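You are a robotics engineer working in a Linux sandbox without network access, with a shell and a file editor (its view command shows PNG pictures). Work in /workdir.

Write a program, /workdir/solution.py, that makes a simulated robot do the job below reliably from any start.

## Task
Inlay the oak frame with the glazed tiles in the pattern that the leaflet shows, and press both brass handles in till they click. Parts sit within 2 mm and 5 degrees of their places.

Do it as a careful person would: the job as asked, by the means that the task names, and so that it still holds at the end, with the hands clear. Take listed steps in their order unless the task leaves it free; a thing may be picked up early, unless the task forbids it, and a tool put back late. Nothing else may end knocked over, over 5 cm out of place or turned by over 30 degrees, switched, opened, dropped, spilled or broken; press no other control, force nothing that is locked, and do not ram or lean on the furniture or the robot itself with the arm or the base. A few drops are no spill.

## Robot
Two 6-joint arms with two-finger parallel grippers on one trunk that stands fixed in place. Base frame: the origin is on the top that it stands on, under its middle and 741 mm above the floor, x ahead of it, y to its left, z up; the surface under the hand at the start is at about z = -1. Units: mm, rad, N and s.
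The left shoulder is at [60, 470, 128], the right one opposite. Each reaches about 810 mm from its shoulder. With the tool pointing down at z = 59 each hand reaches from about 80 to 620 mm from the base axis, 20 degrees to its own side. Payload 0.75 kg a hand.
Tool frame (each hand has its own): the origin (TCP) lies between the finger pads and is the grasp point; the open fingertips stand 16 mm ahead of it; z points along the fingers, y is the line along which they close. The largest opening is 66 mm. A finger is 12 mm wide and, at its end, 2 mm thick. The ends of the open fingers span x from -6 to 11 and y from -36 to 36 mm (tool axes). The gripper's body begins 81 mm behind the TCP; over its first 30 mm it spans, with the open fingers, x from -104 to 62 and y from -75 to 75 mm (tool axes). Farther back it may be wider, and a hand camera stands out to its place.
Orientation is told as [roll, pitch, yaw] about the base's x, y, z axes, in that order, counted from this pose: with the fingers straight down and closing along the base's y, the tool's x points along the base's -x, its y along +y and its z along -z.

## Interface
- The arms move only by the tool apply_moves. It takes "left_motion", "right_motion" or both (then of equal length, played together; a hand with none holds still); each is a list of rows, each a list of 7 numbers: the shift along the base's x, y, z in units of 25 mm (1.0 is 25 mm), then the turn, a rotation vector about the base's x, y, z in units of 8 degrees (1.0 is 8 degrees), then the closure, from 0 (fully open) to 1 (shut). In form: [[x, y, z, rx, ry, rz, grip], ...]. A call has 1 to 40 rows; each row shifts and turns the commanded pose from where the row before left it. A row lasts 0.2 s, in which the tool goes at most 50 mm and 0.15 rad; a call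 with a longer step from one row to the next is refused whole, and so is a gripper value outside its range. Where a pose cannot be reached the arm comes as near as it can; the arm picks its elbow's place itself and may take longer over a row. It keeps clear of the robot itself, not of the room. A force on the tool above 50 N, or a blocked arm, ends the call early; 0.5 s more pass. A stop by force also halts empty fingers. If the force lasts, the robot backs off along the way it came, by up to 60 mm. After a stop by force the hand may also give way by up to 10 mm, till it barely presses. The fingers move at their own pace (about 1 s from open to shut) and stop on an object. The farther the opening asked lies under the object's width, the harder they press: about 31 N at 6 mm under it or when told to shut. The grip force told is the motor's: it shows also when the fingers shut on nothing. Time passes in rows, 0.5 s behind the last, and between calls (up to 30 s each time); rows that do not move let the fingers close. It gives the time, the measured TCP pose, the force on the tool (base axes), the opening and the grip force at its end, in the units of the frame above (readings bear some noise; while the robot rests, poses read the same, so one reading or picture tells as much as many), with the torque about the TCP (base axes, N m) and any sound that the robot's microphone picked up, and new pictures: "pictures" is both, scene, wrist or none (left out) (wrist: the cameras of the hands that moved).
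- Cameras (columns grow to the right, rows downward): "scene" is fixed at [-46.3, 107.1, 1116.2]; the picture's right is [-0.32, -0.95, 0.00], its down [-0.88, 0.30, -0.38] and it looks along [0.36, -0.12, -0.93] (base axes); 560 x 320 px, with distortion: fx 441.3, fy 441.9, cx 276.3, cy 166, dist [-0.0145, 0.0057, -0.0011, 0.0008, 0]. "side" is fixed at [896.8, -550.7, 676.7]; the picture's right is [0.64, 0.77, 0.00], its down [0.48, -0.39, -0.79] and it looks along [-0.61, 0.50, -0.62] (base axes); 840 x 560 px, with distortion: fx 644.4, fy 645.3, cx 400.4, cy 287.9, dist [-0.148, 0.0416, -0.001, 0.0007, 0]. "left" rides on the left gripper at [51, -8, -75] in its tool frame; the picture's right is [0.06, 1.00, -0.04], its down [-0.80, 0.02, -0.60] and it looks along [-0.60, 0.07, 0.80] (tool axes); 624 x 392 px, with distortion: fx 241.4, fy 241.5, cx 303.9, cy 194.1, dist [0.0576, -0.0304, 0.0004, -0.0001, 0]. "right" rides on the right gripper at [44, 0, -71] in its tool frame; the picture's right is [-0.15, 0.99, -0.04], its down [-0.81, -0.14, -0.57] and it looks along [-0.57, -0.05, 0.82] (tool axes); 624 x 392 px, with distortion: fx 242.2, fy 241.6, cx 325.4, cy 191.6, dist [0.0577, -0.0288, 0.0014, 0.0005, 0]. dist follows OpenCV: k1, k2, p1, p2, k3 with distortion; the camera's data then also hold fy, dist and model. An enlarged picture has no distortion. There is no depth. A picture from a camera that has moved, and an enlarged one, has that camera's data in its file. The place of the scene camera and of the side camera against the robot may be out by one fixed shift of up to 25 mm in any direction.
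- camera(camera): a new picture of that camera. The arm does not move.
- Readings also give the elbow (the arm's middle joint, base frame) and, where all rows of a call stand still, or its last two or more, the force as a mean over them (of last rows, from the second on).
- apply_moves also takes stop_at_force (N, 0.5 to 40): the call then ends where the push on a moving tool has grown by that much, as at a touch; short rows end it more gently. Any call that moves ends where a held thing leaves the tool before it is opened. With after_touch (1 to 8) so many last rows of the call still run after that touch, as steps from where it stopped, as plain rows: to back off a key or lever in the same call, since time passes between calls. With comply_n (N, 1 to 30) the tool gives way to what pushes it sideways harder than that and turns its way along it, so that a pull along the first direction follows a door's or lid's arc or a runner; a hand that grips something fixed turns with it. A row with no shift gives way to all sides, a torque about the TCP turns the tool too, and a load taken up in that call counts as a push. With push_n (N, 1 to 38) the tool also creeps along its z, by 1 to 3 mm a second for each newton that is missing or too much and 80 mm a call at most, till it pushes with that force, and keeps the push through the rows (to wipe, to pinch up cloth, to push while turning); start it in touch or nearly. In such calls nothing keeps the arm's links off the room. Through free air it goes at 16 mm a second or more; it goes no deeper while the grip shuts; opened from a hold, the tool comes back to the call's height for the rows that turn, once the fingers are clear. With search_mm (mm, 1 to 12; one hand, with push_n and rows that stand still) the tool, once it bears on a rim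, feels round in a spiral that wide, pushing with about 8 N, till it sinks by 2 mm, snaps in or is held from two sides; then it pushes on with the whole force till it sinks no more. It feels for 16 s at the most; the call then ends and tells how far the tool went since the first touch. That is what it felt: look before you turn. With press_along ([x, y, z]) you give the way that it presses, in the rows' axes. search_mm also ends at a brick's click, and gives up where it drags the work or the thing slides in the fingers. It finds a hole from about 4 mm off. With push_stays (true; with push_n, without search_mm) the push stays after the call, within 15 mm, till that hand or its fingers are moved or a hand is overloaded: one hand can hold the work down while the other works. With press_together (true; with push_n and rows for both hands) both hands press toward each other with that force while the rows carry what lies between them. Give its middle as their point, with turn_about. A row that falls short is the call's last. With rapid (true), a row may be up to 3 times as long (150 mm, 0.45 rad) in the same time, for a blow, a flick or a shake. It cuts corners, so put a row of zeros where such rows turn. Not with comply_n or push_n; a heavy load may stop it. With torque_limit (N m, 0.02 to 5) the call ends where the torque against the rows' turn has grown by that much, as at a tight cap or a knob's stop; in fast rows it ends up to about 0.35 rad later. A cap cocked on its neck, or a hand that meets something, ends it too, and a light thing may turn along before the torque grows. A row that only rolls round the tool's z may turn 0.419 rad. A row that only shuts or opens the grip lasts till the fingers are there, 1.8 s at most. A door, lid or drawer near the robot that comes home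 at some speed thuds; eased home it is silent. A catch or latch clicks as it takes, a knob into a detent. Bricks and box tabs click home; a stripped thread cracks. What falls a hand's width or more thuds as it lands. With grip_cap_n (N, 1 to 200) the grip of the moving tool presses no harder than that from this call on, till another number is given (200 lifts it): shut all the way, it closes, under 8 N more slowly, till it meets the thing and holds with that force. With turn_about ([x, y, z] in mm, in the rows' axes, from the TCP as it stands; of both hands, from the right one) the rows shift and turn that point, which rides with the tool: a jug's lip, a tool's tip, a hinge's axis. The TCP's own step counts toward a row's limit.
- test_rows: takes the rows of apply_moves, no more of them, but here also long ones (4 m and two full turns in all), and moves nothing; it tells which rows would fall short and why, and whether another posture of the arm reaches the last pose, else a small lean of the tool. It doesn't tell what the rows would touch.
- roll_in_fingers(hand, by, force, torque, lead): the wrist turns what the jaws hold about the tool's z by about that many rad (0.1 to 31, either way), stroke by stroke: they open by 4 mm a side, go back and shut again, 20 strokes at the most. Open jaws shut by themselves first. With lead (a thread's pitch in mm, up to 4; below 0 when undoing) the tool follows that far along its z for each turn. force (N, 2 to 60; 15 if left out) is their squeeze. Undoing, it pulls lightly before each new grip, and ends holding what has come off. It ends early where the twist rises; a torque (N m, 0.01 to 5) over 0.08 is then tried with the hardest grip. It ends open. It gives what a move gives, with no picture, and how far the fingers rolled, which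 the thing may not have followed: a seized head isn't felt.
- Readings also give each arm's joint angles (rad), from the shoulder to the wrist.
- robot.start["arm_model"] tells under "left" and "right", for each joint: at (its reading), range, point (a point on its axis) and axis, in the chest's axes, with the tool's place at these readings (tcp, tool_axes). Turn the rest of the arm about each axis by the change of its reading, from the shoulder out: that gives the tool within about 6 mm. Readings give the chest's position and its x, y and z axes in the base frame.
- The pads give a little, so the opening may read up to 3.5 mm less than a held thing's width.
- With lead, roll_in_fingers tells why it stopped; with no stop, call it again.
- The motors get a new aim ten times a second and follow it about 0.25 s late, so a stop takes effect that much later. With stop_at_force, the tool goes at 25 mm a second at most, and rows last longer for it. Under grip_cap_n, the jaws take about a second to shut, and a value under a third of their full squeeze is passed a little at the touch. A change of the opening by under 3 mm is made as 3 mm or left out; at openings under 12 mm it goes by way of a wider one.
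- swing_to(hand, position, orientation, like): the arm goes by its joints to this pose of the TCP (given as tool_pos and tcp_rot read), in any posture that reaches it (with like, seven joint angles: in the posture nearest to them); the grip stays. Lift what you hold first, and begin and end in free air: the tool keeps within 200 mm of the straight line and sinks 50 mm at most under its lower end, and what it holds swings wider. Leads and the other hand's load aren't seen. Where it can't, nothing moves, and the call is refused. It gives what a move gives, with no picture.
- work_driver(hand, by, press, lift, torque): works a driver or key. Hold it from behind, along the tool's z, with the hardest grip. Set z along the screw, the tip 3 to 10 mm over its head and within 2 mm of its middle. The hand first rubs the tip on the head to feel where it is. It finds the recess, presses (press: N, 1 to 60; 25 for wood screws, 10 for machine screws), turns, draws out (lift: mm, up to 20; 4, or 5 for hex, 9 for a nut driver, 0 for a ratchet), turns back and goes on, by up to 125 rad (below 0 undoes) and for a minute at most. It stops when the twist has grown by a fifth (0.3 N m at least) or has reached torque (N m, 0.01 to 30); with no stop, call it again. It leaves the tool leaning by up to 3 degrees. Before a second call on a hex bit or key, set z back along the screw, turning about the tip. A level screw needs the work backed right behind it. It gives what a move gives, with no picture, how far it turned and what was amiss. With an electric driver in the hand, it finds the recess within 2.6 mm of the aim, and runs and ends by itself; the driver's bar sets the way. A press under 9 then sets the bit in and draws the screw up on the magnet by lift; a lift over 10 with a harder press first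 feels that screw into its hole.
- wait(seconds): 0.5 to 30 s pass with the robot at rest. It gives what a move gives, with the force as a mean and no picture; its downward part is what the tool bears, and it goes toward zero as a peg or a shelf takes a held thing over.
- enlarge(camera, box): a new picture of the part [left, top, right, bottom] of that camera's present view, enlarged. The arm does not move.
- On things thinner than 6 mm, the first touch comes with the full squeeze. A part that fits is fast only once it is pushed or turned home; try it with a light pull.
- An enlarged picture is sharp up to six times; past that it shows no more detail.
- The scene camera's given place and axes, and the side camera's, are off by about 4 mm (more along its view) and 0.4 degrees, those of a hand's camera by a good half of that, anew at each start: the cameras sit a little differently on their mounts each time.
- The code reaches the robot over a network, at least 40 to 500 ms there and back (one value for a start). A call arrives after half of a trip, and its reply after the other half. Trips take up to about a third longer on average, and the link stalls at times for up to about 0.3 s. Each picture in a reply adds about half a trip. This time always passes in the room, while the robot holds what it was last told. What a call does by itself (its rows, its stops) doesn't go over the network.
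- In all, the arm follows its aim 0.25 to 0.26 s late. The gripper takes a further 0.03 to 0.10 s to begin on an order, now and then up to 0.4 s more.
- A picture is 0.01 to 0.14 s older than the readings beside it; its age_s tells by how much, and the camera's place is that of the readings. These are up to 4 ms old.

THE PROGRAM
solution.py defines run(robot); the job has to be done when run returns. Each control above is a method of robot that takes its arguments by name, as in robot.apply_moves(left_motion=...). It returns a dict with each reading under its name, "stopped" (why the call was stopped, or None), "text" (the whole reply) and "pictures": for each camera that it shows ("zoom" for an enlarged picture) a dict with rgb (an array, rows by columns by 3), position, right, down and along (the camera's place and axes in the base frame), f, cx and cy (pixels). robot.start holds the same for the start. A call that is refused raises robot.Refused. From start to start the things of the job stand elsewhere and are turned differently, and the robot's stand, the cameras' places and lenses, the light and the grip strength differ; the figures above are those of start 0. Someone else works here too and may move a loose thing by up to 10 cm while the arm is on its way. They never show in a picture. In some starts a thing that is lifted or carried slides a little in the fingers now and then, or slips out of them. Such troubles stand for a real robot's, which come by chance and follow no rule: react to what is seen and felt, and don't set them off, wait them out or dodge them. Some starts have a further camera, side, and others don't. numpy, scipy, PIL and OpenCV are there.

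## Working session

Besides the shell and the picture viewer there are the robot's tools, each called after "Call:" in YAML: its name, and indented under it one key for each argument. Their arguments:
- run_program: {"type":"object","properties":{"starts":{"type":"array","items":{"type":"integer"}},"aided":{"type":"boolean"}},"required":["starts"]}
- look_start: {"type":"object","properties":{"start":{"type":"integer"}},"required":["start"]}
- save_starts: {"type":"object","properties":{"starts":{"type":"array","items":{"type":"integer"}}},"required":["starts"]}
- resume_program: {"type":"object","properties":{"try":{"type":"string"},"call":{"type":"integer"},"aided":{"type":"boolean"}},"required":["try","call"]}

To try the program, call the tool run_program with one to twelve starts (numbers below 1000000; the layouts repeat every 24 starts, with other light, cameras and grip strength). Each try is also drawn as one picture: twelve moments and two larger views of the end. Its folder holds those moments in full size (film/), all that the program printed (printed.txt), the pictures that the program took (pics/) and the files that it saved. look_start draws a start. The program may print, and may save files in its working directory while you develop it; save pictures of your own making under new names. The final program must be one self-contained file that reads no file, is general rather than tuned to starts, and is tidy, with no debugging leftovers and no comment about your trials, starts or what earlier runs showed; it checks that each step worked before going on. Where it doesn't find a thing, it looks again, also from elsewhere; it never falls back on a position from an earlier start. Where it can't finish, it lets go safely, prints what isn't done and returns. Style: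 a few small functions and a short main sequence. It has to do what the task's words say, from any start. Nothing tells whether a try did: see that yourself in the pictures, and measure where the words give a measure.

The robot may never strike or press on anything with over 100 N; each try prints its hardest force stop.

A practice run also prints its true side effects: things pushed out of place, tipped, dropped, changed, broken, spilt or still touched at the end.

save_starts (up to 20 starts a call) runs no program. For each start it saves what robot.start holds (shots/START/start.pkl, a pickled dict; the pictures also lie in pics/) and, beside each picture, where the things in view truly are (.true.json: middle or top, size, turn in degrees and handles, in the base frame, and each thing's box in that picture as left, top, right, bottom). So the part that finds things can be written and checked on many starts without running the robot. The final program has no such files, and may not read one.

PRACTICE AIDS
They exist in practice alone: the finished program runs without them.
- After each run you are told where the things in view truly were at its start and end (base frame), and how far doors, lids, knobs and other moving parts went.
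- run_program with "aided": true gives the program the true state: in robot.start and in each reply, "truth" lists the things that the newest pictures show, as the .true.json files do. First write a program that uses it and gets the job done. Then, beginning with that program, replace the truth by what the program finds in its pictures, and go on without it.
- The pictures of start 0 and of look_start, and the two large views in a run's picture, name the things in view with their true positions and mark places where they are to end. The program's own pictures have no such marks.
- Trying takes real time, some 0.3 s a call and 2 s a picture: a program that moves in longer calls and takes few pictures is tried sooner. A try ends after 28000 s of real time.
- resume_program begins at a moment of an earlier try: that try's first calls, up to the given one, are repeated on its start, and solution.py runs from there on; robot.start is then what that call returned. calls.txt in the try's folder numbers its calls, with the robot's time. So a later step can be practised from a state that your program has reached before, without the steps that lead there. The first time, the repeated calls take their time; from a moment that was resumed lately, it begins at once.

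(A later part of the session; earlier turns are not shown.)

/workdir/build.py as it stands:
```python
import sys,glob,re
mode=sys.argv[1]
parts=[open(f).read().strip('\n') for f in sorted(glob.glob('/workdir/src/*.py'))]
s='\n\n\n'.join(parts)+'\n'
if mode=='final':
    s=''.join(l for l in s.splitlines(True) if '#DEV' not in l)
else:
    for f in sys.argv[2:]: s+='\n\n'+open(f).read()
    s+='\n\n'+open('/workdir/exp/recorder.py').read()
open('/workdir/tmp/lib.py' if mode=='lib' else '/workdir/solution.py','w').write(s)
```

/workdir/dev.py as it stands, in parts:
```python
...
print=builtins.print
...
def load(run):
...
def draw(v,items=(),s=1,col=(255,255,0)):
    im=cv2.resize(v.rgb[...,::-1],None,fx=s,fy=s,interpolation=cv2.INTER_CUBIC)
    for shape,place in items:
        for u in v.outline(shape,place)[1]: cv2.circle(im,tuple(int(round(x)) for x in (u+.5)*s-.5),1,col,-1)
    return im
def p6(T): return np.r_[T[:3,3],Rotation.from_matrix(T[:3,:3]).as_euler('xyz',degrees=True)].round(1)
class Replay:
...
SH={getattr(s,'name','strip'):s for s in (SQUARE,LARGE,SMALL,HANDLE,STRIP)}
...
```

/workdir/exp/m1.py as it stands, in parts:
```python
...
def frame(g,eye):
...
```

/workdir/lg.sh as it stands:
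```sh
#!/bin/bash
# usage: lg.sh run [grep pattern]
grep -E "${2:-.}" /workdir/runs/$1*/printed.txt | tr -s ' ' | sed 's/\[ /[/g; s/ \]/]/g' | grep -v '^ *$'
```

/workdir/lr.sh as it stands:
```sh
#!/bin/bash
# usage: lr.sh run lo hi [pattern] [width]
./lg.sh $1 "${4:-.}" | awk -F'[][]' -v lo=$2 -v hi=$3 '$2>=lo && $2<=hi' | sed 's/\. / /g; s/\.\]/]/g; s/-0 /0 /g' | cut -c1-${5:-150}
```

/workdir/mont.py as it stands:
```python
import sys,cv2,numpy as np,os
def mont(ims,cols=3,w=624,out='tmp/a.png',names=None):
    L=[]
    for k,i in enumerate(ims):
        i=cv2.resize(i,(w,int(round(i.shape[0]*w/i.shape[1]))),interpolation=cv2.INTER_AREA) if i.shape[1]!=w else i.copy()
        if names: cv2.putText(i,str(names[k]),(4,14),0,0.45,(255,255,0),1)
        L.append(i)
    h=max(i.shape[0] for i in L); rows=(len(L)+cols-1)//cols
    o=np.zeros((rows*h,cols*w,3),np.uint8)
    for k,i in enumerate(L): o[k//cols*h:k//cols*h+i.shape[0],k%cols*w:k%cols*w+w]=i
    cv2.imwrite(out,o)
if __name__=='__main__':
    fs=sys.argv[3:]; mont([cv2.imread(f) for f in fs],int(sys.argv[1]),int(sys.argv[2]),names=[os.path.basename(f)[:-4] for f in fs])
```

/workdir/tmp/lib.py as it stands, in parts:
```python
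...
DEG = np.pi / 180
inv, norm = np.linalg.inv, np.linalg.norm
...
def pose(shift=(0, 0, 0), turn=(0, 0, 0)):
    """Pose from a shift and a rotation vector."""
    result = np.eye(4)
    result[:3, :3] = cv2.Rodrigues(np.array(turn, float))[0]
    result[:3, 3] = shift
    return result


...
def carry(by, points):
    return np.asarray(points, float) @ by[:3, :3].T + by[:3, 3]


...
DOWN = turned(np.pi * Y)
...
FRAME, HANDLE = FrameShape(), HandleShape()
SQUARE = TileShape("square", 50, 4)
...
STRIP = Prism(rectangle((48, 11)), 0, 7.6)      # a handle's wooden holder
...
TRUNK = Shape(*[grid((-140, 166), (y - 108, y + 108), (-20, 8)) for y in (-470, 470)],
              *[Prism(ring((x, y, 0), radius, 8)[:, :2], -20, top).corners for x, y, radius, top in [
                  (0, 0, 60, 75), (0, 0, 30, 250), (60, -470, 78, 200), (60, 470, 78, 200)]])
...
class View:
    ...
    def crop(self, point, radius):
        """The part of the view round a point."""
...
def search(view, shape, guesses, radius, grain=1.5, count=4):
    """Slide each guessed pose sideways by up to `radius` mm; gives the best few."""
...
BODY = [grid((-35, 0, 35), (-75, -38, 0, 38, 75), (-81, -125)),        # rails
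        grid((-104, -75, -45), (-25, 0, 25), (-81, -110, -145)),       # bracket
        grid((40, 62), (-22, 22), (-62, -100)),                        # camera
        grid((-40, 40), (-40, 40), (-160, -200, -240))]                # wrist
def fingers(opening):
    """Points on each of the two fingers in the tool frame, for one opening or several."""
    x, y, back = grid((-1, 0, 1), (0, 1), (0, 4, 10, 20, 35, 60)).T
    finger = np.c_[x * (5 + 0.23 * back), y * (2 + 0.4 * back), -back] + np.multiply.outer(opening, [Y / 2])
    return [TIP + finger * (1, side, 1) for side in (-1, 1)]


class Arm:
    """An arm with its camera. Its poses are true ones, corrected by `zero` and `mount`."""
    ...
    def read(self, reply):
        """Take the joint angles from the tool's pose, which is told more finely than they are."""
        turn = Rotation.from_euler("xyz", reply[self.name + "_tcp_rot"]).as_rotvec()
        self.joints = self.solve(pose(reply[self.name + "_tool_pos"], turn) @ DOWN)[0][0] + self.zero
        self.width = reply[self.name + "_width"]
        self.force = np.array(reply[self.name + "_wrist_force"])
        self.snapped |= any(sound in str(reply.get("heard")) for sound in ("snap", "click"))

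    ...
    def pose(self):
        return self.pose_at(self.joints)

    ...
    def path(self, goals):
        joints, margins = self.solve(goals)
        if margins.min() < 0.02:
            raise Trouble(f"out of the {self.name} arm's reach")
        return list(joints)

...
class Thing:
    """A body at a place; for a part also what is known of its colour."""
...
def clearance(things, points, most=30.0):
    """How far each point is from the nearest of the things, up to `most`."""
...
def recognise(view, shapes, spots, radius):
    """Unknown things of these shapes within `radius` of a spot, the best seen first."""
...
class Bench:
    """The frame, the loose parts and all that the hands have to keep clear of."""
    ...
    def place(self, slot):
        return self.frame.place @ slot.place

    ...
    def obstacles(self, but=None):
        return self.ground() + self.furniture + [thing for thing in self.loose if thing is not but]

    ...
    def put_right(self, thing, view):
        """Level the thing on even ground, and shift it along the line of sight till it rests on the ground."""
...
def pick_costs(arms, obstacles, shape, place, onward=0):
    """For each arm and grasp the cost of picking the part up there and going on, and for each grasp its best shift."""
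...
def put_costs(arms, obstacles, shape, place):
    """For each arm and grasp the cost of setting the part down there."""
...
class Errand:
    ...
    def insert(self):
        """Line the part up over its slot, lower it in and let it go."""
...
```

```bash
cd /workdir && cat > exp/a_probe.py <<'E'
import sys,re; sys.path.insert(0,'/workdir')
from dev import *
st,rec,K,view=load('018_start24')
P=[k for k in K if k['tag']=='probe']
print(P[0]['text'][:900]); print({k:v for k,v in P[0]['keys'].items() if k not in ('truth',)})
kinds={}
for i,k in enumerate(P):
    t=k['text']; m=re.findall(r'row (\d+): ([^;)]*)',t)
    first=re.search(r'fall short: rows? (\d+)',t)
    n=int(first.group(1)) if first else None
    T=pose(k['step']*((n or 40)-4))@k['T']
    why=m[0][1][:60] if m else ''
    kinds.setdefault(why,len(kinds))
    g=[float(clearance([Thing(TRUNK,np.eye(4))],carry(T,p),100.).min()) for p in [np.vstack(fingers(42))]+BODY]
    print(i,n,p6(T@DOWN).round().astype(int),kinds[why],np.round(g).astype(int))
print(kinds)
E
python3 exp/a_probe.py
```

```text
left hand would fall short: row 24, 25, 26, 27, 28, 29, 30, 31, 32, 33, 34, 35, 36, 37, 38, 39, 40 (row 24: the arm would meet the robot's body; short by 5.0 mm and 0.0 rad; no clear posture reaches the last pose from here)
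{'stopped': None, 'left hand would fall short': "row 24, 25, 26, 27, 28, 29, 30, 31, 32, 33, 34, 35, 36, 37, 38, 39, 40 (row 24: the arm would meet the robot's body; short by 5.0 mm and 0.0 rad; no clear posture reaches the last pose from here)", 'pictures': {}}
0 24 [ 196  407   20    0    0 -180] 0 [ 24  26 -24  74  26]
1 28 [ 178  415   60    0    0 -180] 0 [ 26  11 -39  86  20]
2 40 [ 123  440  120    0    0 -180] 0 [-24   1   1  26  80]
3 20 [ 214  398   20    0    0 -150] 0 [28 17 38 74 42]
4 22 [ 205  402   60    0    0 -150] 0 [37  7 31 95 32]
5 37 [ 137  434  120    0    0 -150] 0 [-33   1   1  22  80]
6 19 [ 219  396   20    0    0 -120] 0 [23 24 72 74 58]
7 21 [ 210  400   60    0    0 -120] 0 [37 14 62 76 48]
8 35 [ 146  430  120    0    0 -120] 0 [-25   1   6  10  80]
9 19 [219 396  20   0   0 -90] 0 [22 20 93 59 51]
10 21 [210 400  60   0   0 -90] 0 [37 10 87 49 41]
11 35 [146 430 120   0   0 -90] 0 [-29   1  30 -13  80]
12 21 [210 400  20   0   0 -60] 0 [15 25 93 30 37]
13 24 [196 407  60   0   0 -60] 0 [31 14 98 15 22]
14 37 [137 434 120   0   0 -60] 0 [-26   1  38 -18  80]
15 27 [182 413  20   0   0 -30] 0 [-3 23 93 -2 20]
16 29 [173 417  60   0   0 -30] 0 [ 28  15  94 -12  20]
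17 None [123 440 120   0   0 -30] 1 [-26   1  39 -18  80]
18 25 [191 409  20   0   0   0] 0 [14 22 93  7 21]
19 27 [182 413  60   0   0   0] 0 [24 16 95 -3 20]
20 39 [128 438 120   0   0   0] 0 [-26   1  35 -18  80]
21 19 [219 396  20   0   0  30] 0 [25 22 93 48 47]
22 22 [205 402  60   0   0  30] 0 [36  7 95 33 32]
23 36 [142 432 120   0   0  30] 0 [-34   1  30 -18  80]
24 20 [214 398  20   0   0  60] 0 [17 19 79 71 53]
25 21 [210 400  60   0   0  60] 0 [37 14 74 66 48]
26 35 [146 430 120   0   0  60] 0 [-26   1  13   5  80]
27 19 [219 396  20   0   0  90] 0 [21 20 52 74 51]
28 21 [210 400  60   0   0  90] 0 [37 10 45 88 41]
29 36 [142 432 120   0   0  90] 0 [-32   1   1  23  80]
30 19 [ 172  336   20    0    0 -180] 0 [ 4 22 32 74 43]
31 22 [ 163  347   60    0    0 -180] 0 [37  9 19 98 28]
32 37 [ 115  405  120    0    0 -180] 0 [-28   1   1  32  80]
33 20 [ 169  340   20    0    0 -150] 0 [ 0 19 71 74 56]
34 22 [ 163  347   60    0    0 -150] 0 [35 10 62 77 46]
35 36 [ 118  401  120    0    0 -150] 0 [-30   1   1  15  80]
36 19 [ 172  336   20    0    0 -120] 0 [ 5 14 93 67 49]
37 21 [ 166  344   60    0    0 -120] 0 [35  5 93 58 40]
38 35 [ 121  397  120    0    0 -120] 0 [-31   1  26  -4  80]
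39 23 [160 351  20   0   0 -90] 0 [ 1 15 93 21 24]
40 26 [150 363  60   0   0 -90] 0 [23  0 93  8 20]
41 36 [118 401 120   0   0 -90] 0 [-25   1  46 -18  80]
42 29 [140 374  20   0   0 -60] 0 [ -3  12  90 -11  13]
43 31 [134 382  60   0   0 -60] 0 [ 18   3  81 -21  20]
44 40 [105 416 120   0   0 -60] 0 [-25   1  39 -18  80]
45 24 [156 355  20   0   0 -30] 0 [-3 31 93  8 27]
46 27 [147 367  60   0   0 -30] 0 [28 18 92 -6 20]
47 39 [108 412 120   0   0 -30] 0 [-25   1  39 -18  80]
48 19 [172 336  20   0   0   0] 0 [ 1 22 93 51 43]
49 22 [163 347  60   0   0   0] 0 [ 31   9 100  36  28]
50 36 [118 401 120   0   0   0] 0 [-31   1  40 -18  80]
51 20 [169 340  20   0   0  30] 0 [ 1 19 86 73 56]
52 22 [163 347  60   0   0  30] 0 [34 10 77 64 46]
53 35 [121 397 120   0   0  30] 0 [-28   1  20   2  80]
54 19 [172 336  20   0   0  60] 0 [ 9 14 64 74 49]
55 22 [163 347  60   0   0  60] 0 [34  0 51 87 35]
56 36 [118 401 120   0   0  60] 0 [-33   1   1  21  80]
57 23 [160 351  20   0   0  90] 0 [ 7 15  3 74 24]
58 26 [150 363  60   0   0  90] 0 [ 30   0 -11  90  20]
59 38 [111 409 120   0   0  90] 0 [-28   1   1  33  80]
60 20 [196 419 100   0 -40 -90] 0 [ 12 -16  36  40  48]
61 22 [198 419  92 -16 -39 -80] 0 [20  0 61 48 56]
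62 20 [196 417 101   0 -32 -90] 0 [ 14 -12  43  38  41]
63 22 [199 417  92 -14 -31 -83] 0 [23  5 67 47 54]
64 21 [196 414  97   0 -24 -90] 0 [ 16 -12  48  35  34]
65 23 [199 414  89 -13 -23 -85] 0 [26  3 76 46 62]
66 21 [196 412  98   0 -16 -90] 0 [ 19 -15  53  34  40]
67 23 [199 412  89 -12 -16 -87] 0 [30  2 81 46 57]
68 21 [196 410  97   0  -8 -90] 0 [ 22 -11  62  35  50]
69 23 [199 410  89 -12  -8 -88] 0 [34  8 86 50 50]
70 21 [196 408  97   0   0 -90] 0 [25 -6 71 33 57]
71 23 [199 408  89 -12   0 -90] 0 [38 14 90 48 59]
72 21 [196 406  96   0   8 -90] 0 [28 -1 81 37 60]
73 23 [199 406  88 -12   8 -92] 0 [41 20 93 54 69]
74 21 [196 404  95   0  16 -90] 0 [32  5 92 42 60]
75 23 [198 404  87 -12  16 -93] 0 [45 26 98 60 79]
76 21 [196 402  94   0  24 -90] 0 [ 35  15 100  47  57]
77 23 [198 402  86 -13  23 -95] 0 [ 48  31 100  65  87]
78 21 [196 401  93   0  32 -90] 0 [38 27 98 52 75]
79 23 [198 401  84 -14  31 -97] 0 [51 36 92 71 95]
80 21 [196 399  91   0  40 -90] 0 [42 40 94 57 96]
81 23 [ 198  399   83  -16   39 -100] 0 [ 54  48  83  76 100]
82 21 [196 405  96   0 -40  90] 0 [42 34 45 96 91]
83 23 [199 405  88  16 -39  80] 0 [ 54  43  73  83 100]
84 21 [196 407  97   0 -32  90] 0 [38 22 38 91 70]
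85 23 [200 407  88  14 -31  83] 0 [51 35 65 95 94]
86 21 [196 410  97   0 -24  90] 0 [35  8 31 85 60]
87 23 [200 410  89  13 -23  85] 0 [48 30 57 92 86]
88 21 [196 412  98   0 -16  90] 0 [32  3 34 77 62]
89 23 [200 412  89  12 -16  87] 0 [45 24 57 90 77]
90 21 [196 414  97   0  -8  90] 0 [28 -3 32 74 61]
91 23 [200 414  89  12  -8  88] 0 [41 18 54 88 67]
92 21 [196 416  97   0   0  90] 0 [25 -8 34 70 57]
93 23 [200 416  89  12   0  90] 0 [38 12 53 85 57]
94 21 [196 418  96   0   8  90] 0 [ 22 -13  32  63  49]
95 23 [199 418  88  12   8  92] 0 [34  6 50 81 54]
96 21 [196 420  95   0  16  90] 0 [ 19 -13  37  57  38]
97 23 [199 420  87  12  16  93] 0 [30  4 52 78 60]
98 21 [196 422  94   0  24  90] 0 [16 -9 41 51 37]
99 22 [199 422  90  13  23  95] 0 [26  6 54 73 59]
100 20 [196 423  97   0  32  90] 0 [ 14 -14  44  44  45]
101 22 [199 423  88  14  31  97] 0 [23  3 55 67 52]
102 20 [196 425  95   0  40  90] 0 [ 12 -13  47  38  43]
103 22 [198 425  87  16  39 100] 0 [20  2 55 60 58]
104 25 [ 115    0   20    0    0 -180] 0 [ 45  26 -18  96  57]
105 30 [  90    0  100    0    0 -180] 0 [ 30  23 -15  87  34]
106 33 [  75    0   20    0    0 -150] 0 [ -7   2 -12  51  -3]
107 39 [  45    0  100    0    0 -150] 0 [ -4 -12 -21  51  10]
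108 27 [ 105    0   20    0    0 -120] 0 [ 1 -4 26 60 24]
109 36 [  60    0  100    0    0 -120] 0 [-12 -14   3  46  10]
110 28 [100   0  20   0   0 -90] 0 [-5 -5 31 32 43]
111 35 [ 65   0 100   0   0 -90] 0 [ -9 -18  29  27  19]
112 27 [105   0  20   0   0 -60] 0 [-5 -4 62 12 24]
113 35 [ 65   0 100   0   0 -60] 0 [-14 -10  53   5  10]
114 33 [ 75   0  20   0   0 -30] 0 [-10   2  55 -13  -3]
115 39 [ 45   0 100   0   0 -30] 0 [-11 -12  55 -27  10]
116 32 [80  0 20  0  0  0] 0 [ 5 14 60 -1 25]
117 38 [ 50   0 100   0   0   0] 0 [  5 -14  60  -4  13]
118 33 [75  0 20  0  0 30] 0 [-10   2  55 -13  -3]
119 39 [ 45   0 100   0   0  30] 0 [-11 -12  55 -27  10]
{"the arm would meet the robot's body": 0, '': 1}
```

```bash
cd /workdir && ls shots | tr '\n' ' '; echo; cat exp/t_plan.py; cat exp/mock.py; cat exp/recorder.py
```

```text
0 1 10 1000 1001 1002 1003 1004 1005 1006 11 12 13 14 15 16 17 18 19 2 20 21 22 23 24 25 3 36 4 44 48 5 6 7 8 9 
import sys; sys.path.insert(0,"/workdir")
from dev import *
import dev
S={getattr(s,'name','strip'):s for s in (SQUARE,LARGE,SMALL,HANDLE,STRIP)}
for run in sys.argv[1:]:
    st,rec,K,view=load(run); fr=K[0]['frame']; v=view([k for k in K if k['tag']=='scan'][0])
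    R=Replay(run); arms=[Arm(R,'left'),Arm(R,'right')]
    for a in arms: a.zero,a.mount=K[0]['arms'][a.name]
    b=Bench(fr,v)
    for n,p,t in pickle.load(open('tmp/loose_%s.pkl'%run,'rb')): b.loose.append(Thing(S[n],p)); b.loose[-1].tint=t
    print(run,p6(fr))
    out=[]
    dev.print=lambda *a: out.append(a)
    for c,shape,_ in STEPS:
        while True:
            slots=[s for s in b.slots if not s.filled and s.colour==c and s.shape is shape]
            th=sorted([t for t in b.loose if t.shape is shape],key=lambda t:(t.colour!=c)+(t.colour not in (c,'white')))
            if not slots or not th: break
            th=th[0]
            for k in range(4):
                t=time.time(); out.clear()
                try: pl=plan_move(arms,b,th,slots)
                except Trouble as e: print('  ',e,p6(th.place),'%.1fs'%(time.time()-t)); break
                if out[0][1] or out[0][4]>6 or shape is HANDLE: print('  ',c,shape.name[:5],*out[0][1:],'%.1fs'%(time.time()-t))
                th.place=pl.goal
                if pl.slot: pl.slot.filled=True; break
            b.loose.remove(th)
"""Kinematic mock robot with a flat-shaded renderer: catches crashes and logic slips offline. usage: mock.py FIRST [scenario]"""
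import sys; sys.path.insert(0,"/workdir")
from dev import *
import dev
rng=np.random.default_rng(1)
COL=dict(red=(190,40,30),yellow=(240,170,40),teal=(40,120,100),white=(240,230,215),brass=(200,150,40))
class Mock:
    class Refused(Exception): pass
    def __init__(s,run='012_start24',first=0,scen=''):
        R=Replay('015_start24'); s.start=R.start; s.arms={n:Arm(R,n) for n in('left','right')}; s.scen=scen
        s.pics={n:a.camera.whole for n,a in s.arms.items()}; s.pics['scene']=R.camera()['pictures']['scene']
        s.cmd={n:a.pose for n,a in s.arms.items()}; s.w={n:66. for n in s.arms}; s.held={}; s.t=0; s.n=0
        st,rec,K,view=load(run); s.b=b=Bench(K[0]['frame'],view([k for k in K if k['tag']=='scan'][0]))
        spots=[p for p in grid((220,310,400),(-390,-300,-210,260,345,430))]; s.parts=[]
        for i,sl in enumerate(b.slots):
            xy=spots[(i*7)%18] if i<18 else ((470,-160),(460,190))[i-18]
            at=sl.shape.attitudes[0][0] if not('stand' in scen and i in(14,12)) else sl.shape.tipped(90)[2]
            t=Thing(sl.shape,resting(sl.shape,yawed(rng.uniform(0,360))@at,b.under(np.r_[xy,0]))); t.rgb=COL[sl.colour]; s.parts.append(t)
        for y in(-45,70): t=Thing(STRIP,pose(b.under(np.array([470.,y,0])))@yawed(90)); t.rgb=(170,110,50); s.parts.append(t)
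    def reply(s,**k):
        r=dict(stopped=None,t=s.t,text='',pictures={},**k)
        for n,a in s.arms.items():
            r.update({n+'_tool_pos':a.pose[:3,3].round(1).tolist(),n+'_tcp_rot':Rotation.from_matrix((a.pose@DOWN)[:3,:3]).as_euler('xyz').round(3).tolist(),n+'_width':s.w[n],n+'_wrist_force':[0,0,0]})
        return r
    def wait(s,seconds): return s.reply()
    def camera(s,camera): r=s.reply(); r['pictures']={camera:s.pics[camera]}; return r
    def put(s,n,noise=1):
        a=s.arms[n]; aim=a.solve(s.cmd[n])[0][0]+noise*rng.normal(0,.0008,6); a.joints=np.clip(a.joints,aim+a.sag(aim,1),aim+a.sag(aim,-1))
        if n in s.held: s.held[n][0].place=a.pose@s.held[n][1]
    def swing_to(s,hand,position,orientation,like):
        s.cmd[hand]=pose(position,Rotation.from_euler('xyz',orientation).as_rotvec())@DOWN; s.put(hand); return s.reply()
    def drop(s,n):
        t=s.held.pop(n)[0]; sl=s.b.slot_at(t)
        if sl and t.misfit(s.b.place(sl))[0]<2.5: t.place=raised(t.nearest(s.b.place(sl)),2*(t.shape is HANDLE))
        else:
            at=max((yawed(y)@t.shape.attitudes[0][0]@w for y in range(360) for w in t.shape.twins),key=lambda A:np.trace(A[:3,:3].T@t.place[:3,:3]))
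            t.place=resting(t.shape,at,s.b.under(t.middle))
    def apply_moves(s,**kw):
        (key,rows),=kw.items(); n=key[:-7]; a=s.arms[n]; assert 1<=len(rows)<=40; extra={}; s.n+=1
        if 'refuse' in s.scen and s.n%61==0: raise s.Refused('mock')
        for row in rows:
            assert norm(row[:3])*25<=50 and norm(row[3:6])*8*DEG<=.15 and 0<=row[6]<=1,row
            s.cmd[n]=moved(s.cmd[n],np.array(row[:6])*np.repeat([25,8*DEG],3)); s.put(n,row is rows[-1]); s.t+=.2
        want=66*(1-row[6]); tip=carry(a.pose,TIP+grid((-3,0,3),np.arange(-s.w[n]/2,s.w[n]/2,.1),[-1]).reshape(-1,3))
        if n in s.held and (want>s.w[n] or 'slip' in s.scen and s.n%47==0): s.drop(n); tip=tip[:0]
        if n not in s.held:
            hit=[t for t in s.parts if want<s.w[n] and len(tip) and t.distance(tip).min()<0]; s.w[n]=want
            for t in hit[:1]:
                y=carry(inv(a.pose),tip[t.distance(tip)<0])[:,1]
                if np.ptp(y)>want: s.w[n]=np.ptp(y)-1.2; s.held[n]=t,pose((0,TIP[1]-(y.min()+y.max())/2,0))@inv(a.pose)@t.place
        for t in s.parts:
            if t.shape is HANDLE and s.b.slot_at(t) and want==36 and carry(inv(t.place)@a.pose,TIP)[2]<29 and t.distance(a.pose[:3,3])<20: extra=dict(heard='snap')
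        r=s.reply(**extra)
        if 'stop' in s.scen and s.n%53==0: r['stopped']='mock stop'
        return r
    def enlarge(s,camera,box):
        w=s.pics[camera]; H,W=w['rgb'].shape[:2]; assert 0<=box[0]<box[2]<=W and 0<=box[1]<box[3]<=H,box; k=W/(box[2]-box[0])
        cam=camera_pose(w) if camera=='scene' else s.arms[camera].pose@s.arms[camera].mount; eye=cam[:3,3]
        p=dict(f=w['f']*k,cx=(w['cx']-box[0])*k,cy=(w['cy']-box[1])*k); im=np.full((3*H,3*W,3),(130,85,35),np.uint8)
        def poly(P,c):
            L=carry(inv(cam),P)
            if L[:,2].min()<5:
                A,B=L[L[:,2]>=5],L[L[:,2]<5]; L=np.array([*A]+[u+(v-u)*(u[2]-5)/(u[2]-v[2]) for u in A for v in B])
            if len(L)>2: cv2.fillConvexPoly(im,cv2.convexHull((((L[:,:2]/L[:,2:]*p['f']+(p['cx'],p['cy']))*3-.5)*16).clip(-1e7,1e7).round().astype(np.int32)),tuple(map(float,c)),8,4)
        def prism(t,c):
            poly(t.corners[1::2],c)
            for a_,b_,o in t.shape.sides:
                if (carry(inv(t.place),eye)-a_)@o>0: poly(carry(t.place,[q+z*Z for q in(a_,b_) for z in(t.shape.bottom+2.2*(t.shape.top==13),t.shape.top)]),np.array(c)*(.55+.1*o[0]))
            if carry(inv(t.place),eye)[2]<0: poly(t.corners[::2],(170,90,60))
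        b=s.b; prism(b.mat,(140,140,135)); poly(carry(b.furniture[0].place,LEAFLET.corners),(235,225,200)); F=lambda P:carry(b.frame.place,P)
        poly(b.frame.corners,(90,50,25)); poly(F(FRAME.pieces[0][1::2]),(150,90,50))
        for rib,out in FRAME.ribs: poly(F([e[:3]+6*g*e[3:]+u*out+h*Z for e,g in((rib[0],-1),(rib[-1],1)) for u,h in RIB]),(95,50,20))
        for piece in FRAME.pieces[1:]: poly(F(piece[1::2]),(170,105,60))
        for x,y in rectangle(HOLE): poly(F(ring((x,y,RIM),3.35)[:,:3]),(40,20,10))
        for t in sorted(s.parts,key=lambda t:-norm(t.middle-eye)+20*t.middle[2]):
            if t.shape is not HANDLE: prism(t,t.rgb); continue
            ball=unit(grid(*[(-1,-.4,0,.4,1)]*3))
            for q,r_ in zip(HANDLE.spine,HANDLE.radii): poly(carry(t.place,np.vstack([q[:3]+g*q[3:]+r_*ball for g in(-1,1)])),t.rgb)
            for x in(-35,35): poly(carry(t.place,np.vstack([ring((x,0,z),6.9)[:,:3] for z in(0,2.5)])),np.array(t.rgb)*.7)
        p['rgb']=cv2.resize(im,(W,H),interpolation=cv2.INTER_AREA); cv2.imwrite('/workdir/tmp/mock.jpg',p['rgb'][...,::-1])
        r=s.reply(); r['pictures']={'zoom':p}; return r
if __name__=='__main__':
    dev.FIRST=int(sys.argv[1]); dev.keep=lambda *a,**k: KEEP.__setitem__(slice(None),[{}]); REC.append((0,0,{})); dev.MAXT=12
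    m=Mock(scen=' '.join(sys.argv[2:])); t=time.time(); dev._run(m); print('cpu',time.time()-t,'calls',m.n)
import pickle, time, traceback, builtins
np.set_printoptions(suppress=True,linewidth=200,precision=2)
REC=[]; KEEP=[]; VERBOSE=0
def p6(T): return None if T is None else np.r_[T[:3,3],Rotation.from_matrix(T[:3,:3]).as_euler('xyz',degrees=True)].round(1)
def d6(A,B): return (between(A,B)*[1,1,1,57.3,57.3,57.3]).round(1)
def print(*a,**k): builtins.print('[%d]'%len(REC),*a,**k)
def keep(tag,view=None,**k):
    if view is not None and getattr(view,'n',None) is None: k.update(jpg=cv2.imencode('.jpg',view.rgb,[cv2.IMWRITE_JPEG_QUALITY,97,cv2.IMWRITE_JPEG_SAMPLING_FACTOR,cv2.IMWRITE_JPEG_SAMPLING_FACTOR_444])[1],meta=dict(f=view.f,cx=view.centre[0]+.5,cy=view.centre[1]+.5))
    KEEP.append(dict(call=len(REC),tag=tag,n=getattr(view,'n',None),camera=None if view is None else view.camera,clear=None if view is None else cv2.imencode('.png',view.clear)[1],**k))
_vi=View.__init__
def _init(self,picture,camera): _vi(self,picture,camera); self.n=picture.get('n')
View.__init__=_init
class Recorder:
    def __init__(s,robot): s._r=robot; s.start=robot.start; s.Refused=robot.Refused; s.nz=0
    def __getattr__(s,name):
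        def call(**kw):
            try: r=getattr(s._r,name)(**kw)
            except s.Refused as e: REC.append((name,kw,str(e))); raise
            if 'zoom' in r.get('pictures',{}): r['pictures']['zoom']['n']=s.nz; s.nz+=1
            if r.get('truth'): s.truth=r['truth']
            REC.append((name,kw,{k:({c:{a:b for a,b in p.items() if a!='rgb' or c!='zoom'} for c,p in v.items()} if k=='pictures' else v) for k,v in r.items()}))
            return r
        return call
_run=globals().get('run')
def run(robot):
    t0=time.time(); c0=time.process_time()
    try: _run(Recorder(robot))
    except Exception: print(traceback.format_exc())
    finally:
        pickle.dump((robot.start,REC,KEEP),open('rec.pkl','wb')); print('real',round(time.time()-t0),'cpu',round(time.process_time()-c0)); builtins.print(' '*3200)
```

```bash
cd /workdir && ls shots/0 shots/0/pics; python3 - <<'E'
import json,glob
f=glob.glob('/workdir/shots/0/**/*scene*.true.json',recursive=True)[0]
d=json.load(open(f)); print(type(d)); 
L=d if isinstance(d,list) else d.get('things',d)
print(json.dumps(L[0] if isinstance(L,list) else list(L.items())[0]))
print([t.get('name') for t in L] if isinstance(L,list) else list(L))
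E
./lr.sh 017_start29 0 480 'NEXT|TROUBLE|plan|inspect|missing|frame|renew|SEAT' 170
```

```text
shots/0:
pics
start.pkl

shots/0/pics:
000_left.json
000_left.png
000_left.true.json
000_right.json
000_right.png
000_right.true.json
000_scene.json
000_scene.png
000_scene.true.json
000_side.json
000_side.png
000_side.true.json
<class 'dict'>
{"name": "red square tile", "centre": [490.0, -364.0, 17.0], "size": [50.0, 50.0, 13.0], "yaw": -142.0, "tilt": 0, "foot_top_z": [11.0, 24.0], "box": [357, 87, 380, 110]}
['red square tile', 'red square tile', 'yellow square tile', 'yellow square tile', 'teal square tile', 'teal square tile', 'teal square tile', 'teal square tile', 'white large triangle tile', 'white large triangle tile', 'white large triangle tile', 'white large triangle tile', 'yellow large triangle tile', 'yellow large triangle tile', 'red small triangle tile', 'red small triangle tile']
[64] frame [319.1 13.1 21.8 0 0 93.5]
[85] renew 1.0 [0 0.1 0 0 0 -0]
[85] missing ['handle']
[92] missing ['handle']
[101] missing ['handle']
[110] missing ['handle']
[119] missing ['handle']
[128] missing ['handle']
[137] missing ['handle']
[137] NEXT red square [320.3 431.7 12.5 0 0 95.6] [0.79 0.28] t= None
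[142] inspect l 0.99 [318.5 432.2 12.3 0 0 6.2] [0 -0.1 -0.3 0 0 -0] [0.8 0.23]
[142] plan 0 left cost 2.5 pick [318.5 428.3 34.8 0 0 -83.8] [0 0 0] put [313.9 48.4 44.3 0 0 -131.5]
[167] SEAT red square at [38 0] 0.16 0.21 [0.1 -0.1 0.1 0.1 0 0.1] F0.93 [0.3 0.4 -1.2 0.1 0.1 -0.1] F0.88 [-0.9 0 0.1 0 0.2 0.2]
[167] NEXT red square [370.7 -426.1 12.4 0 0 -2.3] [0.35 0.08] t= None
[172] inspect r 0.96 [373.8 -425.4 12.2 0 0 -2.2] [0.4 0.6 -2.5 1.6 2.6 -0] [1.05 0.46]
[172] TROUBLE no way was found to move the red square ['approach', 'plan_move']
[197] renew 0.98 [0 0.1 0 0 0 -0]
[197] missing ['handle']
[204] missing ['handle']
[213] missing []
[213] NEXT red square [370.7 -426.1 12.2 0 0 87.7] [0.34 0.09] t= None
[216] inspect r 0.92 [372.3 -425.6 15.2 5.9 0.8 87.3] [0.9 0 -2.8 0 0 0] [1.01 0.45]
[216] plan 0 right cost 3.1 pick [380.4 -426.1 36.2 -0.8 13.9 -2.9] [0 0 0] put [325.7 -20.6 43.6 0 8 48.5]
[246] SEAT red square at [-38 0] 0.49 0.41 [-0.4 -0.3 -0.4 -0.1 0 0.1] F0.91 [0 0.1 0.3 -0.1 -0.2 0.1] F0.93 [-1 1 -1.2 0.1 0 -0.1]
[246] NEXT yellow square [417.4 399 12.4 0 0 61.2] [0.32 1.53] t= None
[251] inspect l 0.99 [415.4 400.5 12.3 0 0 61] [0.1 -0.3 -0.9 -0.8 0.2 -0] [0.29 1.1]
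[251] plan 0 left cost 2.6 pick [418.6 398.3 34.8 0 0 -29] [0 0 0] put [283.8 7.9 44.3 0 0 -41.5]
[254] inspect l 0.99 [415.2 400.8 12.3 0 0 60.9] [-0.1 -0.1 -0.2 -0.3 1.6 -0] [0.31 1.44]
[254] plan 0 left cost 2.1 pick [418.4 398.6 34.8 0 0 -29.1] [0 0 0] put [283.8 7.9 44.3 0 0 -41.5]
[284] SEAT yellow square at [0 38] 0.4 0.86 [0.2 0.3 -0.1 1.3 -0.2 0] F0.87 [0.1 0.2 0.3 -0.1 0.1 -0.1] F0.89 [-1.1 0 -0.6 -0.1 0.2 0.2]
[284] NEXT yellow square [324.9 -27.4 41.2 -27 -19.5 51.8] [0.28 0.33] t= None
[289] TROUBLE a square is not where it was seen ['look_over', 'inspect']
[314] renew 0.95 [0.1 0.5 0 0 0 -0]
[314] missing ['handle']
[321] missing ['handle']
[330] missing ['handle']
[339] missing ['handle']
[348] missing ['handle']
[357] missing ['handle']
[366] missing ['handle']
[366] NEXT yellow square [273.9 89.3 33.4 -13.2 -13.8 51] [0.22 0.21] t= None
[371] inspect l 0.96 [275.2 92 21.3 0.5 0.1 48.4] [0 0 0 0 0 0] [0.25 0.24]
[371] NEXT yellow square [277.9 -67.5 39.1 16.3 25.3 52.1] [0.24 0.25] t= None
[376] inspect r 0.96 [285.3 -70 21.6 0.2 -0.3 48.5] [0 0 0 0 0 0] [0.36 0.37]
[376] NEXT yellow square [475.9 -266.7 12.6 0 0 57] [-0.08 0.06] t= None
[379] inspect r 0.99 [477.9 -266.3 12.2 0 0 56.9] [-0.1 -0.3 0.4 -1.8 -0.1 -0] [-0.56 0.12]
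[379] NEXT yellow square [354.7 -187.4 12.7 0 0 17.3] [0.07 0.23] t= None
[382] inspect r 0.96 [355.7 -187.3 12.2 0 0 17.4] [0 0 -0.2 0 0.6 0] [0.39 1.41]
[382] TROUBLE no way was found to move the yellow square ['approach', 'plan_move']
[407] renew 0.96 [0.1 0.5 0 0 0 -0]
[407] missing ['handle']
[414] missing ['handle']
[423] missing ['handle']
[432] missing ['handle']
[441] missing ['handle']
[450] missing ['handle']
[459] missing ['handle']
[459] NEXT yellow square [475.9 -266.7 12.6 0 0 56.9] [-0.09 0.07] t= None
[462] inspect r 0.94 [476.7 -266 12.3 0 0 56.6] [-0.6 0 1.4 0.2 1.5 0] [-0.58 0.13]
[462] NEXT yellow square [354.7 -187.4 12.7 0 0 17.3] [0.07 0.22] t= None
[465] inspect r 0.94 [355.4 -187.2 12.3 0 0 17.8] [-0.1 0.1 -0.2 0.3 1.7 0] [0.4 1.44]
[465] TROUBLE no way was found to move the yellow square ['approach', 'plan_move']
```

```bash
cd /workdir && cat >> dev.py <<'E'
def state(run,call):
    """arms and bench as of the last stock-taking before this call"""
    st,rec,K,view=load(run); R=Replay(run); arms=[Arm(R,'left'),Arm(R,'right')]
    r=[q[2] for q in rec[:call] if isinstance(q[2],dict) and 'left_tool_pos' in q[2]][-1]
    for a in arms: a.zero,a.mount=K[0]['arms'][a.name]; a.read(r)
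    scans=[k for k in K if k['tag']=='scan' and k['call']<=call]
    b=Bench(K[0]['frame'],view(scans[0])); b.frame.place=scans[-1]['frame']
    for s,f in zip(b.slots,[k for k in K if 'filled' in k and k['call']<=call][-1]['filled']): s.filled=f
    for n,p,t,s in [k for k in K if k['tag']=='stock' and k['call']<=call][-1]['loose']:
        b.loose.append(Thing(SH[n],p)); b.loose[-1].tint=t; b.loose[-1].score=s
    return arms,b
E
cat > tmp/t.py <<'E'
import sys; sys.path.insert(0,'/workdir')
from dev import *
arms,b=state('017_start29',172)
st,rec,K,view=load('017_start29')
k=[k for k in K if k['tag']=='inspect' and k['call']==172][0]
th=min(b.loose,key=lambda t:norm(t.middle-k['place'][:3,3])); th.place=k['place']; b.put_right(th,view(k))
print(p6(th.place),p6(b.mat.place),p6(b.furniture[0].place))
obs=b.obstacles(but=th)
picks,sh=pick_costs(arms,obs,SQUARE,th.place); print(picks.min(1))
for sl in b.slots[:2]:
  print([put_costs(arms,obs,SQUARE,b.place(sl)@tw).min(1) for tw in SQUARE.twins])
for t in b.loose: print(getattr(t.shape,'name','strip'),p6(t.place),round(t.score,2))
print(np.linalg.det(th.place))
E
python3 tmp/t.py
```

```text
[ 373.8 -425.4   12.2    0.     0.    -2.2] [358.7  13.6  12.2   0.   -0.   93.5] [533.1  26.1   0.2  59.    0.2 -86.4]
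[ inf 1.21]
[array([inf, inf]), array([inf, inf]), array([inf, inf]), array([inf, inf])]
[array([1.61, 1.93]), array([1.61, 1.93]), array([1.61, 1.93]), array([1.61, 1.93])]
strip [473.7 -52.7  12.4   0.   -0.   93.5] 0.97
square [ 475.9 -266.7   12.6    0.     0.    57. ] 0.98
square [ 242.7 -314.1   12.3   -0.    -0.    12.1] 0.99
square [ 373.8 -425.4   12.2    0.     0.    -2.2] 0.98
square [ 354.8 -187.4   12.7   -0.     0.    17.3] 0.99
square [417.3 398.9  12.6   0.   -0.   61.2] 0.97
small triangle [441.2 204.3  12.5   0.    0.  122.5] 0.98
large triangle [436.7 308.6  12.3   0.   -0.   41.1] 0.96
handle [519.1  -3.3  21.6  96.8  -3.7 -75.8] 0.92
strip [460.5  96.   30.1  -6.6 -19.8 100. ] 0.84
square [320.3 431.7  12.5  -0.    0.   95.6] 0.99
large triangle [ 475.8 -398.7   12.6   -0.     0.   102. ] 0.96
large triangle [315.1 226.6  12.3  -0.   -0.   88.7] 0.96
large triangle [ 352.4 -297.2   12.6    0.     0.  -150. ] 0.96
large triangle [ 302.9 -423.7   12.2   -0.    -0.   -38. ] 0.96
small triangle [ 251.4 -172.6   12.7    0.     0.   146.5] 0.98
square [235.7 236.   12.4   0.   -0.   92.3] 0.99
large triangle [229.6 427.9  12.4  -0.   -0.   -6.5] 0.94
square [168.9 238.4  26.3  34.   -0.8  30.2] 0.88
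small triangle [ 505.6 -128.6   15.1   13.2   -1.   -54.2] 0.89
small triangle [ 454.5  456.7   12.5   -0.     0.  -141.2] 0.98
square [315.5 -20.9  39.3  29.3 -12.   47.5] 0.92
small triangle [294.6 115.8  22.1  -0.   -0.  -41.4] 0.8
large triangle [ 400.7  -85.5   32.8   15.3   -3.6 -134. ] 0.82
small triangle [379.4  95.2  30.3  -0.    0.  -86.7] 0.88
large triangle [381.3  -4.8  30.2  -0.   -0.   93.6] 0.94
small triangle [ 544.   259.3   14.6   15.5   31.8 -123.3] 0.85
square [407.1 581.1   0.3   0.    0.    3.8] 0.92
small triangle [ 357.8   66.3   21.9    0.     0.  -176.9] 0.83
square [282.7 -52.2  32.3 -12.5 -11.8  57.3] 0.84
small triangle [252.9  18.6  30.3  -0.    0.   94.7] 0.95
large triangle [315.7 -87.   30.3   0.   -0.    3.8] 0.9
large triangle [244.4 -93.5  28.2  -9.2  -0.8 139.2] 0.79
1.0000000000000002
```

```bash
cd /workdir && cat > tmp/t.py <<'E'
import sys; sys.path.insert(0,'/workdir')
from dev import *
st,rec,K,view=load('017_start29')
arms,b=state('017_start29',172)
ims=[]
for k in [k for k in K if k['tag'] in('scan','hscan')][:2]:
    v=view(k).crop(np.array([470,70,20.]),110); s=600/v.size[0]
    ims.append(draw(v,[(t.shape,t.place) for t in b.loose],s))
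v=view([k for k in K if k['tag']=='scan'][0]).crop(np.array([407,581,0.]),110); ims.append(draw(v,[(t.shape,t.place) for t in b.loose],600/v.size[0]))
mont(ims,3,520)
for k in K:
    if k['tag']=='stock': print(k['call'],[(n,p6(p).tolist(),round(s,2)) for n,p,t,s in k['loose'] if n in('handle','strip') and p[1,3]>30])
E
python3 tmp/t.py; cat exp/t_survey.py
```

```text
137 [('strip', [460.5, 96.0, 30.1, -6.6, -19.8, 100.0], np.float64(0.84))]
213 [('strip', [461.8, 96.4, 26.1, -9.4, -14.2, 98.3], np.float64(0.84))]
366 [('strip', [463.6, 97.3, 12.7, 0.0, -0.0, 97.0], np.float64(0.82))]
459 [('strip', [461.3, 87.6, 26.6, 2.3, 16.7, 89.4], np.float64(0.83))]
542 [('strip', [464.2, 97.3, 12.6, 0.0, -0.0, 95.6], np.float64(0.85)), ('strip', [395.4, 563.1, 0.2, 0.0, -0.0, 93.6], np.float64(0.91))]
891 [('strip', [464.3, 96.7, 12.4, 0.0, -0.0, 94.4], np.float64(0.87)), ('strip', [394.0, 563.1, 0.2, -0.0, -0.0, 93.8], np.float64(0.92))]
987 [('strip', [464.3, 97.1, 12.3, -0.0, -0.1, 96.6], np.float64(0.8))]
import sys; sys.path.insert(0,"/workdir")
from dev import *
import dev
from multiprocessing import Pool
def go(run):
    run,_,call=run.partition(':')
    st,rec,K,view=load(run); fr=K[0]['frame']; S=[k for k in K if k['tag']=='scan']; k=[k for k in S if k['call']>=int(call or 0)][0]; v=view(k); t=time.time()
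    n=[0]; r0=recognise
    def spy(*a): n[0]+=1; return r0(*a)
    dev.recognise=spy
    b=Bench(fr,view(S[0]))
    for s,f in zip(b.slots,k.get('filled',[])): s.filled=f
    b.renew(v); b.survey(v); dev.recognise=r0
    O=lambda L:[f"{(t_.colour[0]+t_.shape.name[:2]) if t_.shape is not STRIP else 'st'}{round(t_.score*100)}"+('/%d'%(np.arccos(t_.place[2,2])/DEG) if t_.place[2,2]<.99 else '') for t_ in L]; o=O([t for t in b.loose if t.score<.9])
    print(run[-3:],n[0],'%.0fs'%(time.time()-t),len(b.loose),[getattr(s,'name','strip') for s in b.missing()],' '.join(sorted(o,key=lambda s:s[1:3]+s[0])),'| DOUBT',' '.join(sorted(set(O([r for r in b.doubtful if r.score>.65])))))
    v.clear[:]=1; v.rgb=draw(v,[(t.shape,t.place) for t in b.loose],col=(255,0,255))[...,::-1]
    return topview(v,fr[2,3],(20,620),(-600,600),.8)
runs=sys.argv[1:]
if len(runs)==1: dev.VERBOSE=1
cv2.setNumThreads(1)
with Pool(2) as p: ims=p.map(go,runs)
mont(ims[:6],min(2,len(ims)),960)
if ims[6:]: mont(ims[6:12],2,960,'tmp/b.png')
```

View /workdir/tmp/a.png

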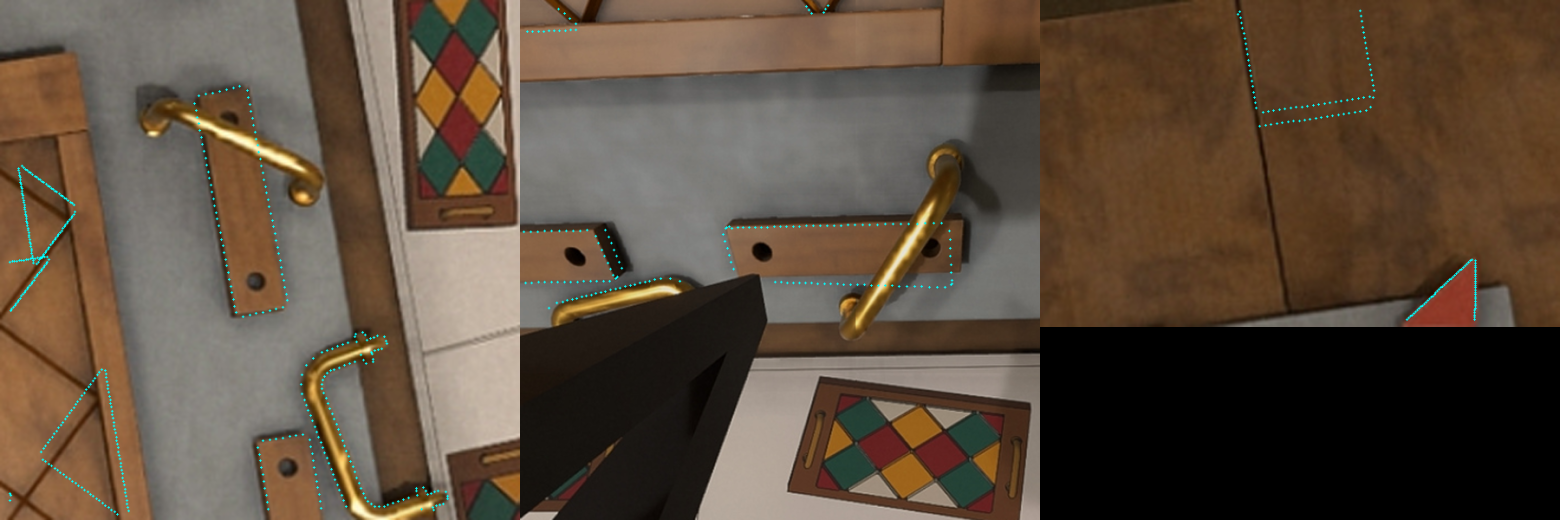

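```bash
cd /workdir && cat > tmp/t.py <<'E'
import sys; sys.path.insert(0,'/workdir')
from dev import *
import dev
st,rec,K,view=load('017_start29')
arms,b=state('017_start29',400)
ims=[]
strips=[t for t in b.loose if t.shape is STRIP]
S=[k for k in K if k['tag'] in('scan','hscan')]
for k in S[:2]:
  for known in ([],strips):
    v=view(k); v.known=known; v=v.crop(np.array([470,115,12.]),110); s=600/v.size[0]
    T=recognise(v,[HANDLE],[np.array([470,115,12.3])],40)
    print([(round(t.score,2),p6(t.place).tolist()) for t in T[:3]])
    ims.append(draw(v,[(t.shape,t.place) for t in T[:1]],s))
for k in S[3:6:2]:
    v=view(k).crop(np.array([407,581,0.]),150); ims.append(draw(v,[(SQUARE,pose((407.1,581.1,.3),3.8*DEG*Z))],600/v.size[0]))
mont(ims,3,480)
for r in ['017_start24','017_start25','017_start29','017_start31','016_start26']:
    try:
        arms,b=state(r,400); print(r,[p6(inv(b.mat.place)@t.place)[[0,1,5]].tolist() for t in b.loose+[b.frame] if t.shape in(STRIP,FRAME)])
    except Exception as e: print(e)
E
python3 tmp/t.py
```

```text
[(np.float64(0.73), [461.6, 118.4, 18.8, -1.8, -5.5, 152.1]), (np.float64(0.65), [463.0, 119.2, 19.7, -3.2, 4.2, 144.3]), (np.float64(0.55), [462.3, 129.1, 20.0, 20.3, 3.1, -25.9])]
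[(np.float64(0.65), [463.0, 119.2, 19.7, -3.2, 4.2, 144.3]), (np.float64(0.65), [461.2, 117.5, 20.1, -0.9, -4.8, 150.7])]
[(np.float64(0.73), [461.3, 119.0, 18.2, -1.2, -0.3, 150.3])]
[]
017_start24 [[-75.0, -110.8, 1.4], [74.6, -110.6, 1.7], [0.3, 39.5, 0.0]]
017_start25 [[75.3, -110.7, -0.1], [-74.8, -110.7, 0.0], [0.7, 39.6, -0.0]]
017_start29 [[-73.2, -110.8, 0.0], [77.2, -109.7, 3.5], [1.9, 39.6, 0.0]]
017_start31 [[-76.5, -109.9, -0.0], [73.4, -109.9, -0.1], [-1.5, 39.9, 0.0]]
list index out of range
```

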